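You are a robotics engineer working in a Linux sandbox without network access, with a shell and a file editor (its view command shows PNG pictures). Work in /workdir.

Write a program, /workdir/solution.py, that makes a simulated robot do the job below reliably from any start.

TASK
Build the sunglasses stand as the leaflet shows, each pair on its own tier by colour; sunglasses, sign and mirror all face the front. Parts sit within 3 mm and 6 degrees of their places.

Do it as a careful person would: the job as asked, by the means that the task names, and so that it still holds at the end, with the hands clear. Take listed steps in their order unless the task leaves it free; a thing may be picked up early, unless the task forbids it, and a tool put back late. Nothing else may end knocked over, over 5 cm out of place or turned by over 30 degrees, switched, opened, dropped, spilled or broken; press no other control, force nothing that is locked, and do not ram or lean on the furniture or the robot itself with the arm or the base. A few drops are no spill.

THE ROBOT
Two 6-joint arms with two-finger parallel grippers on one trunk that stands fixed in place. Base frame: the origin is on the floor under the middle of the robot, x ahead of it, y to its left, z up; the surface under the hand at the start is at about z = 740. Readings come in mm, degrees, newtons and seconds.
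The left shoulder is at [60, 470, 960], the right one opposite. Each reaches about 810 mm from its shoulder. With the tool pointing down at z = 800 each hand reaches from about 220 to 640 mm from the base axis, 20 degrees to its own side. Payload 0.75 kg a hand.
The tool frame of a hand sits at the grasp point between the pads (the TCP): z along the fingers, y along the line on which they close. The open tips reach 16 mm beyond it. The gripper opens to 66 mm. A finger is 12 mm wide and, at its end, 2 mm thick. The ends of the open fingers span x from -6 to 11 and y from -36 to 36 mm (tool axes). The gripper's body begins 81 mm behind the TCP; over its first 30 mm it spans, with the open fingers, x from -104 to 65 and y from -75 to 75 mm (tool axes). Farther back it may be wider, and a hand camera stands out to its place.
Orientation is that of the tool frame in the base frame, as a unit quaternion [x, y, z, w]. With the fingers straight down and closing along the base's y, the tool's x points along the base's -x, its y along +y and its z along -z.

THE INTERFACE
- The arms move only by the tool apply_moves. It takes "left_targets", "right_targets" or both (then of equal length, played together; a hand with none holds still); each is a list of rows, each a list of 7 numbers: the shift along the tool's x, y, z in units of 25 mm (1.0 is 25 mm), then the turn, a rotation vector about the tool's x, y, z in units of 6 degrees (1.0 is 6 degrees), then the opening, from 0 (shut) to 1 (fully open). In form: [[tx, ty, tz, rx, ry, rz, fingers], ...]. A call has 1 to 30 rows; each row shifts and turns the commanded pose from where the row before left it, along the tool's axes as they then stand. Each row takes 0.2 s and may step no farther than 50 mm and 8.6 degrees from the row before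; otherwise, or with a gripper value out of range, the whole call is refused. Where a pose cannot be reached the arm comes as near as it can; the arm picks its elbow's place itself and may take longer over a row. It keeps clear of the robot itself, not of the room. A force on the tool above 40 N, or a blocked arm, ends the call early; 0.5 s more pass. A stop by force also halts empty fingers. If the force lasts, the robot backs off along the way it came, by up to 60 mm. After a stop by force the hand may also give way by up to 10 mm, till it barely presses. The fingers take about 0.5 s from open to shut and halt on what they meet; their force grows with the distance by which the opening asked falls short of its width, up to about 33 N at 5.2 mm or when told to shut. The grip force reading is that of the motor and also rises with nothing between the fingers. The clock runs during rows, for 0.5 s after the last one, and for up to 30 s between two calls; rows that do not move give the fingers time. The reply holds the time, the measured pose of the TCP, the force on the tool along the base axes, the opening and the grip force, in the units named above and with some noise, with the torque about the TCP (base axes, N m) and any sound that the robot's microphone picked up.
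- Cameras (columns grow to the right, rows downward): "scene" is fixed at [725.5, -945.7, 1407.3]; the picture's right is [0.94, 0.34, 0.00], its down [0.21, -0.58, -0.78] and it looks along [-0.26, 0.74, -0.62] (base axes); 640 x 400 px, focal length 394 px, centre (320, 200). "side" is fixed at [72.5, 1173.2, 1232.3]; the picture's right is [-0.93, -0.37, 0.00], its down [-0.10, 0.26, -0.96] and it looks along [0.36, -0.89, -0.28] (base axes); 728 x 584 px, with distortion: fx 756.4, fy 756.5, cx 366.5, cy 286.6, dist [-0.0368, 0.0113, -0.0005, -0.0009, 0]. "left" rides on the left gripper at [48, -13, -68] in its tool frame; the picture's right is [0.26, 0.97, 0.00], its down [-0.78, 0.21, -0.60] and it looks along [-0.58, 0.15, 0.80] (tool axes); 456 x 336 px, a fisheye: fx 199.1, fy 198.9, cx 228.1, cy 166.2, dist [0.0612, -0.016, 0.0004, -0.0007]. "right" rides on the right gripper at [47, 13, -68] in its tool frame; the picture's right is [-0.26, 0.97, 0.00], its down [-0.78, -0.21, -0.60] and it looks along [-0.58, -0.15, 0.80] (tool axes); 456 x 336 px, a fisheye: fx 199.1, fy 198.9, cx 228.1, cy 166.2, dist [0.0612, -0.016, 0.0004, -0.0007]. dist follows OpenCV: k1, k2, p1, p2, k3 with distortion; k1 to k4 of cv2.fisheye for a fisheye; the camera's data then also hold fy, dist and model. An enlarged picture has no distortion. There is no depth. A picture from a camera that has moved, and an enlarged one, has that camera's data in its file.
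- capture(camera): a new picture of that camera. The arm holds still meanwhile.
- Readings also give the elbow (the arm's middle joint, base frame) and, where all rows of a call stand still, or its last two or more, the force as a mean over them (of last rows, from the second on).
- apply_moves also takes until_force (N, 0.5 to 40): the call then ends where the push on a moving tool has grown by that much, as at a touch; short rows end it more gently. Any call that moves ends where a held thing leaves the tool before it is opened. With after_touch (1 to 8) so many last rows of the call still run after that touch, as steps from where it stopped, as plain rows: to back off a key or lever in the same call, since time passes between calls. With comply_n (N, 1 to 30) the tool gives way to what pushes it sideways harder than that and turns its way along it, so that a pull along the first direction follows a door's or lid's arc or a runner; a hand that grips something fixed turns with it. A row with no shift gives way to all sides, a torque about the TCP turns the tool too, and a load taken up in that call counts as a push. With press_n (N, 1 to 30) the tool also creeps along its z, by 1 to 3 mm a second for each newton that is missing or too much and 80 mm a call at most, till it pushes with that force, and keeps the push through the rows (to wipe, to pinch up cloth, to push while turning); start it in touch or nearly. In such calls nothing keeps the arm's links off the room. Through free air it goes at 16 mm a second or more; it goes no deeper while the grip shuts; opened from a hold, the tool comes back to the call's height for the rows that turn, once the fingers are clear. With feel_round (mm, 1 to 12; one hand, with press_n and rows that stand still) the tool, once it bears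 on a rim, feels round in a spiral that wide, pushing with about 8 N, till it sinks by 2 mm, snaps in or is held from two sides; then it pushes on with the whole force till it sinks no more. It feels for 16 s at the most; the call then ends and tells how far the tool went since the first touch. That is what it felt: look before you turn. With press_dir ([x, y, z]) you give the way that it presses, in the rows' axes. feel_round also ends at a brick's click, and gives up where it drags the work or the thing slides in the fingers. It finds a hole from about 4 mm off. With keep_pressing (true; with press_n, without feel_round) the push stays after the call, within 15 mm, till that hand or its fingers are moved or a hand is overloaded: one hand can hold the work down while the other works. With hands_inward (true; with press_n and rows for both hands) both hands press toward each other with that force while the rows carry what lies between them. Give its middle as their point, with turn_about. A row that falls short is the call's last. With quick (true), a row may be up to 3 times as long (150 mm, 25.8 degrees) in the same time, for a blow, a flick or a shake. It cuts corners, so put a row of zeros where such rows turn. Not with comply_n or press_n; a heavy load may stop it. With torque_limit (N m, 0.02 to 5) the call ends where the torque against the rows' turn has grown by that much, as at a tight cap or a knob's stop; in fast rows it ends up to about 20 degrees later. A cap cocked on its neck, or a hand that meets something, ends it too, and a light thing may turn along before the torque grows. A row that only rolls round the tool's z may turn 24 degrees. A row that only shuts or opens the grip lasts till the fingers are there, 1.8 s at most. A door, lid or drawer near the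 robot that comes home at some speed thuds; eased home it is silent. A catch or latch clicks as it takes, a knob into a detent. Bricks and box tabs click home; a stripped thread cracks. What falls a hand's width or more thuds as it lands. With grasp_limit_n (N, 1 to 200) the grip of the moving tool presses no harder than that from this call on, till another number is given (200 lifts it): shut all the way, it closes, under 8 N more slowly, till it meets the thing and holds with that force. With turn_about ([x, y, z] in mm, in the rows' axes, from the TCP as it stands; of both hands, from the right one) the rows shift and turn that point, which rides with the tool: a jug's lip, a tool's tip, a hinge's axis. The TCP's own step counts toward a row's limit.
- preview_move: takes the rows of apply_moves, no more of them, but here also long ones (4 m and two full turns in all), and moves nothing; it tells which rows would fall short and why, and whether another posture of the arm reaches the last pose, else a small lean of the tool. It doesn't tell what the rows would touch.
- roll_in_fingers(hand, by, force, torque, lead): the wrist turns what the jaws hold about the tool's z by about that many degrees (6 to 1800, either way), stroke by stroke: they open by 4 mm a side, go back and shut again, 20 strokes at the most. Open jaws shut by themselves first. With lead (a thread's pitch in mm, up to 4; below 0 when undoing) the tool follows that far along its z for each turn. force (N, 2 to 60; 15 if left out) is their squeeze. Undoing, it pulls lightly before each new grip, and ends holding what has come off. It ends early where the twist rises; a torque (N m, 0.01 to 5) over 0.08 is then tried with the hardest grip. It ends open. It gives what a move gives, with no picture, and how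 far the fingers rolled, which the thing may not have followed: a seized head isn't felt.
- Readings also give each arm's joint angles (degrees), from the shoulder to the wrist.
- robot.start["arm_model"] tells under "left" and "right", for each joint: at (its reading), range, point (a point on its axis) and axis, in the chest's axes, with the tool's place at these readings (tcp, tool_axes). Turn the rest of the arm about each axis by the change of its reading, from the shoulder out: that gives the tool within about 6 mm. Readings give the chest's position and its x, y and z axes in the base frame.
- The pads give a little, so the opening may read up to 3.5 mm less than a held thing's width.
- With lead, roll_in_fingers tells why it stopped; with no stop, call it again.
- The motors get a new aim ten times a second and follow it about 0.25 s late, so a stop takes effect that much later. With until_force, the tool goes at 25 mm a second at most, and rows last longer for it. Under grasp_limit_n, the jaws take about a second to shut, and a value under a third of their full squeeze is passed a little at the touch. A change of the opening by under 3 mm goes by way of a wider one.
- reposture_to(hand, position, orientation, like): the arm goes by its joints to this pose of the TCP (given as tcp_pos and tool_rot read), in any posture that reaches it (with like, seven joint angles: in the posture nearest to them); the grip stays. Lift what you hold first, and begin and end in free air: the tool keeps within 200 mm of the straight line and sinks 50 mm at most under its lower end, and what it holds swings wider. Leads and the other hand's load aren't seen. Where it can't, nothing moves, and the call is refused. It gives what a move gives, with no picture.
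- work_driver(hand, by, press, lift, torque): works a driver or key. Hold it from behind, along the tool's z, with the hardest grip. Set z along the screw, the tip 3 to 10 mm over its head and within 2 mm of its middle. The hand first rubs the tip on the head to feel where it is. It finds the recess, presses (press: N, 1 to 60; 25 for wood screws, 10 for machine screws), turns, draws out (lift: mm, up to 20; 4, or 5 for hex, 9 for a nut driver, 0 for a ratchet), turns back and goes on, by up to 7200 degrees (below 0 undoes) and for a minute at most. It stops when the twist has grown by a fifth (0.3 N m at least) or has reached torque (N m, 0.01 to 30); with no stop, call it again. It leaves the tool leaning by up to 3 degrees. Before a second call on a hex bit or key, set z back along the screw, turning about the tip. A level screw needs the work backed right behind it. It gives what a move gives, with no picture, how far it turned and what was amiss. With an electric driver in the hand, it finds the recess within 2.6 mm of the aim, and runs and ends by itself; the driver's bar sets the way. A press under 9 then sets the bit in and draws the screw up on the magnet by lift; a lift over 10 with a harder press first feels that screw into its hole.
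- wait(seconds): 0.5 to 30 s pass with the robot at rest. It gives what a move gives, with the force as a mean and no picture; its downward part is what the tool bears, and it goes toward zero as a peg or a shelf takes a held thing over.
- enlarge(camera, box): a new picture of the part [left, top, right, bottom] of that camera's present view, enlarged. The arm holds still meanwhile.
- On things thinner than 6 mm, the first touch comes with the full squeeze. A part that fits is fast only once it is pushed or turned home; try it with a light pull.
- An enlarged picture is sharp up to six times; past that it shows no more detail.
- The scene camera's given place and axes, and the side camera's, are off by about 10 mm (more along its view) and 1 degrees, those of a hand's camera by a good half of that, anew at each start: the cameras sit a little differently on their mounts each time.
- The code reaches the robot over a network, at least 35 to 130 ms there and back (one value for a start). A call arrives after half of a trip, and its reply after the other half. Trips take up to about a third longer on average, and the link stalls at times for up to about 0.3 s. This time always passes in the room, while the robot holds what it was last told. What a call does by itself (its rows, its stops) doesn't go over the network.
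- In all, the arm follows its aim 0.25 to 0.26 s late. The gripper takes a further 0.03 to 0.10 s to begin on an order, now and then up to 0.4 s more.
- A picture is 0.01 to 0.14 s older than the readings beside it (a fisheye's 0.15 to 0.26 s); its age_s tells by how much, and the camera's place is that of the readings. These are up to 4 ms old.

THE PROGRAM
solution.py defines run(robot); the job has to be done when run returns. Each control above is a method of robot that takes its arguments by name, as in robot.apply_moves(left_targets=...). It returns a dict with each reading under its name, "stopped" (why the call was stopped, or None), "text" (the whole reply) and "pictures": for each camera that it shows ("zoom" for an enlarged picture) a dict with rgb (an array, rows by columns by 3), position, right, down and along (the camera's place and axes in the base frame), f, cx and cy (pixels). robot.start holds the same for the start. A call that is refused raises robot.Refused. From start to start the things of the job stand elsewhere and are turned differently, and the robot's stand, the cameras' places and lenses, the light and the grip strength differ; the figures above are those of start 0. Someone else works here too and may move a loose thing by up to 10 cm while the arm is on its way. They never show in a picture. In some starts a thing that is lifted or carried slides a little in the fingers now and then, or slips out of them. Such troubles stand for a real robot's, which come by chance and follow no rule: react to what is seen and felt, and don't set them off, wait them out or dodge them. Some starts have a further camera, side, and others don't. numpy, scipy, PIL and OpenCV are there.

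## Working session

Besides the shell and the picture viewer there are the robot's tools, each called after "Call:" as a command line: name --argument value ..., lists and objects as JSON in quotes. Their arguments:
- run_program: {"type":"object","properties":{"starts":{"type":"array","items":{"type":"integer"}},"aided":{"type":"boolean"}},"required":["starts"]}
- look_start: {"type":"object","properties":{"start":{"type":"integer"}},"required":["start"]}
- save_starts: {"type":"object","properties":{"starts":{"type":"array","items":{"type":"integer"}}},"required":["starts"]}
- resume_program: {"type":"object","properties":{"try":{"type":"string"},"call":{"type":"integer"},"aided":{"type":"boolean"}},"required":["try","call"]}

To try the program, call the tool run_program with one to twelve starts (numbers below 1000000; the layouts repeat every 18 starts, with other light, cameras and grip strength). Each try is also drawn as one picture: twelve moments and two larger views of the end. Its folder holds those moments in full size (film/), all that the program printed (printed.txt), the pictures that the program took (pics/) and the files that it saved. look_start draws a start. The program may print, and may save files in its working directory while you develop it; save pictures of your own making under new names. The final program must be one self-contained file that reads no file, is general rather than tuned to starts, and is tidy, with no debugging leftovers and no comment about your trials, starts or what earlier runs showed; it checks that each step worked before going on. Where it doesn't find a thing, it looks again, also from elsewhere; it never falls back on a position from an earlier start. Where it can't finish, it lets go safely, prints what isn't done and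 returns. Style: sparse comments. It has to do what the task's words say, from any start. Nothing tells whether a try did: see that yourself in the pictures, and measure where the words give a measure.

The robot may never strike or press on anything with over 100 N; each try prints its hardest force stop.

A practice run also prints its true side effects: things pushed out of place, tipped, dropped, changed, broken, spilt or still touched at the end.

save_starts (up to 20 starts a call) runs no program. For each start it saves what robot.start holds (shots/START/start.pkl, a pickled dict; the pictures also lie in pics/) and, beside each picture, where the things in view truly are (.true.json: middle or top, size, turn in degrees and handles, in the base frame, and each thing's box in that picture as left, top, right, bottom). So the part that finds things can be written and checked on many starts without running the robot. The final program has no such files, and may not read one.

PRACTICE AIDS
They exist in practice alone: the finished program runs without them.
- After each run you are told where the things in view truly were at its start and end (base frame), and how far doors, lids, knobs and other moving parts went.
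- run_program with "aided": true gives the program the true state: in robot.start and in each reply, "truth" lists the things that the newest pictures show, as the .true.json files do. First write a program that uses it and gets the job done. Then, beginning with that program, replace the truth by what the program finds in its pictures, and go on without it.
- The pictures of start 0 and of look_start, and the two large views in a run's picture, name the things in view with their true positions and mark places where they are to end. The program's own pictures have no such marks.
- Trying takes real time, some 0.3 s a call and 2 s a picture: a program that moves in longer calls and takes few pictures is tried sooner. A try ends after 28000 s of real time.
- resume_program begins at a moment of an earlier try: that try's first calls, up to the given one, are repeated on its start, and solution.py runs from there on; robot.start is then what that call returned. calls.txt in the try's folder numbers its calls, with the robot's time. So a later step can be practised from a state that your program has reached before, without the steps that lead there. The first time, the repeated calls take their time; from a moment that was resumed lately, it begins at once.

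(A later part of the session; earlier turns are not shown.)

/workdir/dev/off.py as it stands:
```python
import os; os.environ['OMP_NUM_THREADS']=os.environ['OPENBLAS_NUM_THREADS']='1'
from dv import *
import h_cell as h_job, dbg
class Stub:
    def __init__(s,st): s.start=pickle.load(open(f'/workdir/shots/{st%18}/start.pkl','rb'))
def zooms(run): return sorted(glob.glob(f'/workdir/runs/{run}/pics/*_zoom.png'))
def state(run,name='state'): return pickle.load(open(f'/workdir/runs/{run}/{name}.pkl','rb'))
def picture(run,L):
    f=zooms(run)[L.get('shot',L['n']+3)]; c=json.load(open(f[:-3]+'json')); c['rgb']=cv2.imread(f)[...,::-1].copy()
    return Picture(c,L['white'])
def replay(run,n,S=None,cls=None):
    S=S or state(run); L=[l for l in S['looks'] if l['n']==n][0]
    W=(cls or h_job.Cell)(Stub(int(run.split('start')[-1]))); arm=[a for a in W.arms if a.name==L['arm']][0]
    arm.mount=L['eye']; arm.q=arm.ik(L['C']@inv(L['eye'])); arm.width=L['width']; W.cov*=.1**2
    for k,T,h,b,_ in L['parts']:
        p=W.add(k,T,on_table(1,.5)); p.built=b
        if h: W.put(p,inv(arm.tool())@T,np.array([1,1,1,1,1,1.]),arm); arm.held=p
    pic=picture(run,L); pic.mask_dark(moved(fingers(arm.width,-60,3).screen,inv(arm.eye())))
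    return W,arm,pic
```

```bash
cd /workdir; cat dev/fake.py; cat dev/res.py; cat dev/use.sh dev/fk.sh
```

```text
from off import *
import j_job as J, e_arm, traceback
e_arm.FRICTION[:]=0; e_arm.GIVE[:]=0; e_arm.DRAG[:]=0; e_arm.Arm.anchor=lambda s:None
NAME={'stand plinth':'plinth','tier beam':'beam','stand post':'post'}
class Robot(Stub):
    def __init__(s,st):
        super().__init__(st); s.T={n:pose(s.start[n+'_tcp_pos'],Rotation.from_quat(s.start[n+'_tool_rot']).as_matrix()) for n in('left','right')}; s.t=0; s.grab=0
    def apply_moves(s,left_targets=None,right_targets=None,**o):
        n='left' if left_targets else 'right'; rows=left_targets or right_targets; s.t+=.2*len(rows)+.7
        for r in rows: s.T[n]=s.T[n]@nudge(np.array(r[:6])*[25,25,25,6,6,6])
        return {n+'_tcp_pos':s.T[n][:3,3],n+'_tool_rot':Rotation.from_matrix(s.T[n][:3,:3]).as_quat(),n+'_grip_width':r[6]*66 or s.grab,n+'_force':[0,0,0],'stopped':None,'text':''}
class Fake(J.Job):
    def look(s,arm,points,*first): arm.robot.t+=1.5; return list(first)
    def find_missing(s): pass
    def close_on(s,part,arm,g,*a):
        arm.robot.grab=J.GRIPS[part.kind].widths[g]-1; s.n+=1; G=J.GRIPS[part.kind].poses[g]; part.score=.6; s.note.append('%s%s%d%s'%(dbg.short(part.kind)[:2],arm.name[0].upper(),round(np.degrees(np.arctan2(G[2,0],-G[2,2]))),'s'*int(J.GRIPS[part.kind].skews[g]!=0))); return super().close_on(part,arm,g,*a)
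    def set_down(s,*a): s.note[-1]='('+s.note[-1]+')'; return super().set_down(*a)
    def hand_over(s,*a): s.note.append('PASS'); return super().hand_over(*a)
    def height_over(s,*a): return 0
    def recover(s): raise KeyError
EXTRA=pickle.load(open('/workdir/dev/extra.pkl','rb')) if os.path.exists('/workdir/dev/extra.pkl') else {}
def make(st):
    W=Fake(Robot(st)); W.n=0; W.note=[]
    for t in truth(st):
        k=NAME.get(t['name'],t['name'])
        if 'sungl' in k: k={762:'yellow',761:'teal',763:'pink'}[round(t['centre'][2])]+' sunglasses'
        W.add(k,flat(*t['centre'][:2],TABLE,t['yaw']),on_table(1,1))
    for k,T in EXTRA[st%18].items(): W.add(k,T,on_table(1,1))
    if st>=18:
        r=np.random.default_rng(st); M=pose((r.uniform(-10,10),r.uniform(-30,30),0))@about([450,0,0],r.uniform(-4,4))
        for p in W.parts: p.T=M@p.T
        for a in W.arms: a.cal[OFFSET]=r.normal(size=6)*[1,.8,1,2,1.2,2]
        for p in r.permutation([p for p in W.parts if p.kind not in('leaflet','holder','sign','mirror') and 'sungl' not in p.kind]):
            for _ in range(3):
                T=p.T@flat(0,0,0,r.uniform(0,360) if p.kind!='plinth' else 90*r.integers(4)+r.uniform(-10,10)); pts=app(T,p.shape.edges[::5,:3])
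                if W.obstacles(p).distance(pts[None],table=False)[0]>12 and pts[:,0].min()>245: p.T=T; break
    return W
if __name__=='__main__':
    v=len(sys.argv)>2; SAID=[]; J.print=lambda *a:SAID.append(str(a[-1]))
    if not v: dbg.log=lambda *a:None
    for st in eval(sys.argv[1]):
        if st%18 not in EXTRA: continue
        W=make(st); t=time.time(); err=''
        try: W.build() if hasattr(W,'build') else (W.lay_plinth(),[W.add_part(*s) for s in STEPS[1:]])
        except (Trouble,KeyError) as e: err="FAIL "+SAID[-1]
        print(st,'cpu %.0f robot %.0f picks %d'%(time.time()-t,W.arms[0].robot.t,W.n),W.site is not None and W.site[:2,3].round(),err,' '.join(W.note),flush=True)
from j_job import *
import json
def run(robot):
    r,c=open('/workdir/dev/res.txt').read().split()
    job=dbg.restore(robot,r,int(c))
    try: job.build()
    except Trouble as t: print('Not done:',t)
    finally: dbg.save(job)
#!/bin/bash
# use.sh module [run call]
sed -i "s/^from .* import run/from $1 import run/" /workdir/solution.py; [ -n "$2" ] && echo "$2 $3" > /workdir/dev/res.txt; true
#!/bin/bash
cd /workdir/dev; export OMP_NUM_THREADS=1
python fake.py "list($1)[0::2]" > /tmp/f0.txt 2>&1 & python fake.py "list($1)[1::2]" > /tmp/f1.txt 2>&1; wait
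cat /tmp/f0.txt /tmp/f1.txt | sort -n | awk -v w=${2:-90} '/FAIL|Error|File/{print substr($0,1,330);next}{print substr($0,1,w)}'
```

```bash
cd /workdir/src; cat a_geo.py b_shape.py c_parts.py
```

```text
"""Builds the sunglasses stand with two arms, guided by the hand cameras."""
import itertools

import cv2
import numpy as np
from numpy.linalg import norm
from scipy.spatial import ConvexHull
from scipy.spatial.transform import Rotation

cv2.setNumThreads(1)
RNG = np.random.default_rng(0)
X, Y, Z = np.eye(3)
TABLE = 740.0


class Trouble(Exception):
    """A step that did not work."""


# ---------------------------------------------------------------- geometry (mm and degrees)

def unit(v):
    return np.asarray(v, float) / (norm(v, axis=-1, keepdims=True) + 1e-12)


def rot(v):
    return cv2.Rodrigues(np.radians(np.asarray(v, float)))[0]


def rotvec(R):
    return np.degrees(Rotation.from_matrix(R[..., :3, :3]).as_rotvec())


def spin(axis, angle):
    """Turns about the x, y or z axis (0, 1, 2), one for each angle."""
    a, i, j = np.radians(angle), (axis + 1) % 3, (axis + 2) % 3
    R = np.zeros(np.shape(a) + (3, 3))
    R[..., axis, axis] = 1
    R[..., i, i] = R[..., j, j] = np.cos(a)
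    R[..., j, i] = np.sin(a)
    R[..., i, j] = -R[..., j, i]
    return R


def pose(p=(0, 0, 0), R=np.eye(3)):
    T = np.zeros(np.broadcast_shapes(np.shape(p)[:-1], np.shape(R)[:-2]) + (4, 4))
    T[..., :3, :3], T[..., :3, 3], T[..., 3, 3] = R, p, 1
    return T


def flat(x, y, z, yaw=0):
    return pose((x, y, z), spin(2, yaw))


def inv(T):
    R = np.swapaxes(T[..., :3, :3], -1, -2)
    return pose(-(R @ T[..., :3, 3:])[..., 0], R)


def app(T, points):
    if T.ndim == 2:
        return np.asarray(points, float) @ T[:3, :3].T + T[:3, 3]
    return points @ np.swapaxes(T[..., :3, :3], -1, -2) + T[..., None, :3, 3]


def raised(T, height):
    return pose(np.multiply.outer(height, Z)) @ T


def behind(T, distance):
    return T @ pose(np.multiply.outer(distance, -Z))


def nudge(x):
    return pose(x[:3], rot(x[3:]))


def twist(T):
    return np.r_[T[:3, 3], rotvec(T)]


def adjoint(T):
    """Carries small motions from the frame T to the frame that T is given in."""
    R = T[:3, :3]
    return np.block([[R, np.radians(np.cross(T[:3, 3], R.T).T)], [np.zeros((3, 3)), R]])


def heading(v):
    return np.degrees(np.arctan2(v[..., 1], v[..., 0]))


def ramp(x, a, b):
    return np.clip((x - a) / (b - a), 0, 1)


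def lattice(*axes):
    return np.array(list(itertools.product(*axes)), float)


def about(point, turn):
    """Turns about the upright through a point."""
    return pose(point, spin(2, turn)) @ pose(-np.asarray(point, float))


HALF_TURN = flat(0, 0, 0, 180)
from a_geo import *  #D

# ---------------------------------------------------------------- shapes

OAK, WALNUT, YELLOW, TEAL, PINK, RED, PRINT, BLANK, BLACK, WHITE, GLASS, ANY = range(12)
FIX, COUNTS = [], []  #D


def moved(solids, T):
    normals = solids[..., :3] @ T[:3, :3].T
    return np.dstack([normals, solids[..., 3] + normals @ T[:3, 3]])


class Shape:
    """A thing as edge samples to fit to pictures, spots of known tint, and boxes that hide and obstruct.
    A sample holds its point, direction, two face normals, rounding, tint and weight (below 0 within a face)."""

    def __init__(self):
        self.edges, self.spots, self.frames, self.halves, self.slack = [], [], [], [], []

    def line(self, a, b, n1, n2, radius, tint, weight=1.0, gap=2.0):
        a, b = np.array(a, float), np.array(b, float)
        n = max(round(norm(b - a) / gap), min(8, 1 + int(norm(b - a) / 0.5)))
        n = FIX.pop(0) if FIX else n  #D
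        COUNTS.append(n)  #D
        for t in (np.arange(n) + 0.5) / n:
            self.edges.append([*(a + t * (b - a)), *unit(b - a), *n1, *n2, radius, tint, weight])
        return self

    def box(self, frame, size, slack=0.3):
        self.frames.append(frame)
        self.halves.append(np.array(size) / 2)
        self.slack.append(np.ones(3) * slack)
        return self

    def patch(self, centre, u, v, normal, tint):
        steps = [np.linspace(-0.75, 0.75, int(np.clip(norm(w) / 4, 1, 7)) + 1) for w in (u, v)]
        self.spots += [[*(centre + i * u + j * v), *normal, tint] for i, j in lattice(*steps)]
        return self

    def block(self, x, y, z0, z1, sx, sy, corner, bevel, tint, plain=True):
        self.box(pose((x, y, (z0 + z1) / 2)), (sx, sy, z1 - z0), 0.25 + 0.3 * np.array([corner, corner, bevel]))
        centre, end = np.array([x, y, 0.0]), max(corner, bevel) + 0.5
        for n, t, depth, width in ((X, Y, sx, sy), (-X, Y, sx, sy), (Y, X, sy, sx), (-Y, X, sy, sx)):
            for z, up in ((z1 - bevel, Z), (z0 + bevel, -Z)):
                mid = centre + n * (depth / 2 - bevel) + Z * z
                self.line(mid - t * (width / 2 - end), mid + t * (width / 2 - end), n, up, bevel, tint)
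            if plain:
                self.patch(centre + n * depth / 2 + Z * (z0 + z1) / 2, t * width / 2, Z * (z1 - z0) / 2, n, tint)
        for z, up in ((z1, Z), (z0, -Z)):
            self.patch(centre + Z * z, X * sx / 2, Y * sy / 2, up, tint)
        for i, j in itertools.product((1, -1), repeat=2):
            foot = centre + [i * (sx / 2 - corner), j * (sy / 2 - corner), 0]
            self.line(foot + Z * (z0 + bevel + 0.5), foot + Z * (z1 - bevel - 0.5), i * X, j * Y, corner, tint)
        return self

    def tenon(self, y, z0, z1, sx, sy, tint, inset=1.3, rise=1.4):
        self.box(pose((0, y, (z0 + z1 - rise) / 2)), (sx, sy, z1 - z0 - rise))
        self.box(pose((0, y, z1 - rise)), (sx - 2 * inset, sy - 2 * inset, 2 * rise))
        ways, half = np.array([X, Y, -X, -Y]), np.array([sx, sy, 0]) / 2
        for n, t in zip(ways, np.roll(ways, -1, 0)):
            slant = unit(rise * n + inset * Z)
            for z, size, faces in ((z0, half, (n, -Z)), (z1 - rise, half, (n, slant)), (z1, half - inset, (slant, Z))):
                mid, reach = y * Y + z * Z + n * size, t * (size - 0.5)
                self.line(mid - reach, mid + reach, *faces, 0, tint, gap=1.5)
            foot = y * Y + (n + t) * half
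            self.line(foot + Z * (z0 + 0.7), foot + Z * (z1 - rise - 0.5), n, t, 0, tint, gap=1.5)
            self.patch(y * Y + n * half + Z * (z0 + z1) / 2, t * half, Z * (z1 - z0) / 2, n, tint)
        return self

    def hole(self, x, y, z, sx, sy, tint, face=Z):
        for n, t, depth, width in ((X, Y, sx, sy), (-X, Y, sx, sy), (Y, X, sy, sx), (-Y, X, sy, sx)):
            mid = np.array([x, y, z]) + n * depth / 2
            self.line(mid - t * (width / 2 - 0.5), mid + t * (width / 2 - 0.5), face, -n, 0, tint, -1.0, 1.2)
        return self

    def loop(self, points, side, face, radius, tint, weight=1.0):
        """A closed edge in an upright plane, between a flat face and the outer (1) or inner (-1) wall, or printed (0)."""
        along = unit(np.roll(points, -1, 0) - np.roll(points, 1, 0))
        for p, t in zip(points, along):
            self.edges.append([*p, *t, *(side * np.cross(Y, t) if side else face), *face, radius, tint, weight])
        return self

    def rod(self, a, b, thick, high, radius, tint, capped=False):
        a, b = np.array(a, float), np.array(b, float)
        way = unit(b - a)
        side = unit(np.cross(Z, way))
        up = np.cross(way, side)
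        self.box(pose((a + b) / 2, np.c_[way, side, up]), (norm(b - a), thick, high), 0.25 + 0.3 * radius)
        u, v = side * (thick / 2 - radius), up * (high / 2 - radius)
        for i, j in itertools.product((1, -1), repeat=2):
            self.line(a + i * u + j * v, b + i * u + j * v, i * side, j * up, radius, tint)
        self.spots += [[*p, *up, tint] for p in np.linspace(a, b, 2 + int(norm(b - a) / 12)) + up * high / 2]
        end = b - radius * way
        for i in (1, -1) if capped else ():
            self.line(end + i * u - v, end + i * u + v, i * side, way, radius, tint)
            self.line(end + i * v - u, end + i * v + u, i * up, way, radius, tint)
        return self

    def plate(self, points, thick, radius, tint):
        """An upright plate whose outline, less the rounding, runs through these points."""
        centre = points.mean(0)
        for face in (Y, -Y):
            self.loop(points + face * (thick / 2 - radius), 1, face, radius, tint)
            self.spots += [[*p, *face, tint] for p in points[::5] + face * thick / 2]
        corners = abs(points - centre)
        for corner in (corners[np.argmax(corners @ [np.cos(t), 0, np.sin(t)])] for t in np.radians([15, 45, 62, 80])):
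            self.box(pose(centre), 2 * corner + Y * (thick - 2), (0.3, thick / 2 - 1.5, 0.3))
        return self

    def solids(self, grow):
        normals = np.r_[np.eye(3), -np.eye(3)]
        return np.concatenate([moved(np.c_[normals, np.tile(half, 2)][None], frame)
                               for frame, half in zip(self.frames, self.halves + grow)])

    def holds(self, points):
        return (abs(app(inv(self.frames), points)) < self.halves[:, None]).all(2).any(0)

    def rests(self):
        """The poses in which the shape can lie on the plane z = 0 when it is not upright."""
        volumes, poses, downs = self.halves.prod(1), [], [-Z]
        middle = volumes @ self.frames[:, :3, 3] / volumes.sum()
        for down in ConvexHull(self.corners).equations[:, :3]:
            T = pose(R=Rotation.align_vectors(-Z, down)[0].as_matrix()) @ pose(-middle)
            points = app(T, self.corners)
            height = -points[:, 2].min()
            foot = cv2.convexHull(points[points[:, 2] < 0.8 - height, :2].astype(np.float32))
            if cv2.pointPolygonTest(foot, (0, 0), True) > 0.22 * height and (downs @ down).max() < 0.99:
                poses.append(raised(T, height))
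                downs += [down, down * [-1, -1, 1] if self.period == 180 else down]
        return poses

    def done(self, prune=True):
        E, self.frames, self.halves = np.array(self.edges), np.array(self.frames), np.array(self.halves)
        if prune:
            corner = E[:, :3] + (E[:, 6:9] + E[:, 9:12]) * E[:, 12:13]
            a, b = (self.holds(corner + s * 0.6 * (E[:, 6:9] - E[:, 9:12])) for s in (1, -1))
            buried = self.holds(corner + 0.6 * (E[:, 6:9] + E[:, 9:12]))
            foot = buried & b & ~a & (E[:, 11] < -0.99)
            E[foot, :3], E[foot, 9:12], E[foot, 12], E[foot, 14] = corner[foot], Z, 0, 0.3
            self.keep = foot | ~(a | b | buried) | (E[:, 14] < 0)  #D
            E = E[foot | ~(a | b | buried) | (E[:, 14] < 0)]
        self.edges, self.core, self.screen = E, self.solids(-np.array(self.slack)), self.solids(0.7)
        spots = np.array(self.spots)
        self.spots = spots[~self.holds(spots[:, :3] + 0.5 * spots[:, 3:6])]
        self.corners = np.vstack([app(F, h * lattice(*[(-1, 1)] * 3)) for F, h in zip(self.frames, self.halves)])
        self.low, self.high = self.corners.min(0), self.corners.max(0)
        gaps = norm(self.corners[:, None] - self.corners * [-1, -1, 1], axis=2).min(1)
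        self.plain = len(set(self.spots[:, 6])) == 1
        self.period = 180 if gaps.max() < 1 and self.plain else 360
        self.centre, self.radius = (self.low + self.high) / 2, norm(self.high - self.low) / 2
        return self


def oval(x, z, a, b, power, corner=None):
    """Evenly spaced points round an upright superellipse or, with a corner's size, a rounded oblong."""
    t = np.radians(np.arange(0.5, 361))
    half, size = np.array([a, 1, b]), np.array([corner or a, 1, corner or b])
    p = np.c_[np.cos(t), 0 * t, np.sin(t)]
    p = p / norm(p, power, axis=1, keepdims=True) * size + np.sign(p) * (half - size)
    way = np.r_[0, np.cumsum(norm(np.diff(p, axis=0), axis=1))]
    return np.array([np.interp(np.arange(100) / 100 * way[-1], way, v) for v in p.T]).T + [x, 0, z]
from b_shape import *  #D

# ---------------------------------------------------------------- the kit (front along -y, z = 0 where a part rests)


def plinth():
    shape = Shape().block(0, 0, 0, 22, 120, 172, 10, 0.3, BLACK).hole(0, -72, 22, 81, 5.9, ANY)
    return shape.block(0, 26, 22, 36, 24, 48, 2, 0.2, WALNUT).tenon(26, 36, 74, 12, 22, WALNUT).done()


def beam():
    shape = Shape().block(0, 0, 0, 12, 28, 160, 4, 0.3, OAK).block(0, 0, 12, 24, 24, 48, 2, 0.3, OAK)
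    for y in (-65, 65):
        shape.tenon(y, 12, 21.3, 18, 7, OAK)
    return shape.hole(0, 0, 24, 12.9, 22.9, OAK).hole(0, 0, 0, 12.9, 22.9, OAK, -Z).done()


def temple_bar():
    shape = Shape().block(0, 0, 0, 10, 166, 24, 0.8, 0.8, OAK).hole(0, 0, 10, 18.6, 7.6, OAK)
    for x in (-79.5, 79.5):
        shape.block(x, 0, 10, 17, 7, 24, 0.8, 0.8, OAK)
    return shape.hole(0, 0, 0, 18.6, 7.6, OAK, -Z).done()


def grooved_bar():
    shape = Shape().block(0, 0, 0, 10, 120, 24, 0.8, 0.8, WALNUT).hole(0, 0, 10, 18.6, 7.6, WALNUT)
    for y in (-8.8, 8.8):
        shape.block(0, y, 10, 15, 120, 6.4, 0.8, 0.8, WALNUT)
    return shape.hole(0, 0, 0, 18.6, 7.6, WALNUT, -Z).done()


def post():
    shape = Shape().block(0, 0, 0, 54, 24, 48, 2, 0.2, WALNUT).tenon(0, 54, 92, 12, 22, WALNUT)
    return shape.hole(0, 0, 0, 12.9, 22.9, WALNUT, -Z).done()


def cap():
    shape = Shape().block(0, 0, 0, 53.5, 51.7, 37.7, 2.3, 0.1, OAK).hole(0, 0, 53.5, 36.8, 6.8, OAK)
    return shape.hole(0, 0, 0, 12.9, 22.9, OAK, -Z).done()


def sunglasses(half, power, tint, sweep=0.0):
    shape = Shape().rod((-7, 0, half + 8), (7, 0, half + 8), 6, 8, 1.4, tint)
    for k in (-1, 1):
        rims = [oval(0, 0, 30.7 - inset, half - inset, power) for inset in (1.4, 3.3)]
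        outer, inner = (p + [k * 36.5, 0, half] + sweep * np.outer(np.maximum(k * p[:, 0], 0) * p[:, 2].clip(0), Z + k * X)
                        for p in rims)
        shape.plate(outer, 6, 1.4, tint)
        for face in (Y, -Y):
            shape.loop(inner + 1.6 * face, -1, face, 1.4, tint)
        shape.rod((k * 65, 0, half + 11), (k * 71.8, 0, half + 11), 6, 10, 1.4, tint, True)
        shape.rod((k * 69.5, 3, half + 11), (k * 69.5, 96, half + 11), 3.2, 8, 1.3, tint)
        shape.rod((k * 69.5, 96, half + 11), (k * 69.5, 133, 1.5), 3.2, 8, 1.3, tint, True)
    return shape.done()


def sign():
    shape = Shape().block(0, 0, -10, 28, 80, 5, 0.2, 0.2, RED, False)
    shape.loop(oval(0, 14.5, 37.2, 11.2, 2, 0.1) - 2.6 * Y, 0, -Y, 0, RED, -1)
    for z, tint in ((1.5, RED), (7, WHITE), (22, WHITE), (27, RED)):
        shape.patch(np.array([0, -2.5, z]), 40 * X, 0.1 * Z, -Y, tint)
    for x in (-38.7, 38.7):
        shape.patch(np.array([x, -2.5, 14]), 0.1 * X, 14 * Z, -Y, RED)
    return shape.patch(np.array([0, 2.5, 14]), 40 * X, 14 * Z, Y, RED).done()


def mirror():
    shape = Shape().plate(oval(0, 31, 49, 30, 2, 15), 6.2, 1, WALNUT).box(pose((0, 0, -5)), (36, 6, 10))
    shape.loop(oval(0, 31, 45.3, 26.2, 2, 12) - 3.1 * Y, 0, -Y, 0, WALNUT, -1)
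    shape.spots += [[*p, *Z, WALNUT] for p in np.linspace((-35, 0, 62), (35, 0, 62), 8)]
    for face, tint in ((-Y, GLASS), (Y, WALNUT)):
        shape.patch(31 * Z + 3.1 * face, 40 * X, 24 * Z, face, tint)
    return shape.done()


def holder():
    return Shape().block(0, 0, 0, 18, 110.3, 80, 6, 0.5, WHITE).done()


def leaflet(width=426, height=303, lean=29.7):
    shape, board = Shape(), pose((0, 0, 2), spin(0, -lean))
    up, back = board[:3, 2], board[:3, 1]
    shape.box(board @ pose((0, 2, height / 2)), (width, 4, height)).box(pose((0, 85, 60)), (width, 60, 120))
    rim = app(board, oval(0, height / 2, width / 2, height / 2, 2, 0.1))
    for p, t in zip(rim, unit(np.roll(rim, -1, 0) - np.roll(rim, 1, 0))):
        shape.edges.append([*p, *t, *-back, *-back, 0, ANY, -1])
    shape.patch(app(board, [0, 0, height / 2]), 0.63 * width * X, 0.62 * height * up, -back, PRINT)
    halo = app(board, oval(0, height / 2, width / 2 + 14, height / 2 + 14, 2, 10))
    shape.spots += [[*p, *-back, BLANK] for p in halo[::2] if p[2] > 0]
    return shape.done(False)


SHAPES = {"plinth": plinth(), "beam": beam(), "temple bar": temple_bar(), "grooved bar": grooved_bar(),
          "post": post(), "cap": cap(), "sign": sign(), "mirror": mirror(), "holder": holder(), "leaflet": leaflet(),
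          "yellow sunglasses": sunglasses(21.5, 3.3, YELLOW), "teal sunglasses": sunglasses(20.8, 2, TEAL, 0.005),
          "pink sunglasses": sunglasses(23.2, 2, PINK)}
COUNT = {kind: 3 if kind in ("beam", "temple bar", "grooved bar", "post") else 1 for kind in SHAPES}
HOLDER_TOP = 18.0
TABS = {"sign": np.array([40, 2.5]), "mirror": np.array([18, 3])}
SLOTS = {"sign": pose((0, -25, HOLDER_TOP)), "mirror": pose((0, 25, HOLDER_TOP))}


def leaflet_steps():
    """Each step's part, the earlier step whose part takes it, its place there and how deep it goes in."""
    steps, core, top = [("plinth", 0, (0, 0, 0), 0), ("sign", 0, (0, -72, 22), 10)], 0, np.array([0, 26, 36])
    for colour in ("yellow", "teal", "pink"):
        n = len(steps)
        steps += [("beam", core, top, 38), ("temple bar", n, (0, 65, 12), 9), ("grooved bar", n, (0, -65, 12), 9),
                  (colour + " sunglasses", n + 2, (0, 0, 10), 5), ("post", core, top + 24 * Z, 14)]
        core, top = n + 4, 54 * Z
    return steps + [("cap", core, top, 38), ("mirror", core + 1, (0, 0, 53.5), 10)]


STEPS = leaflet_steps()
```

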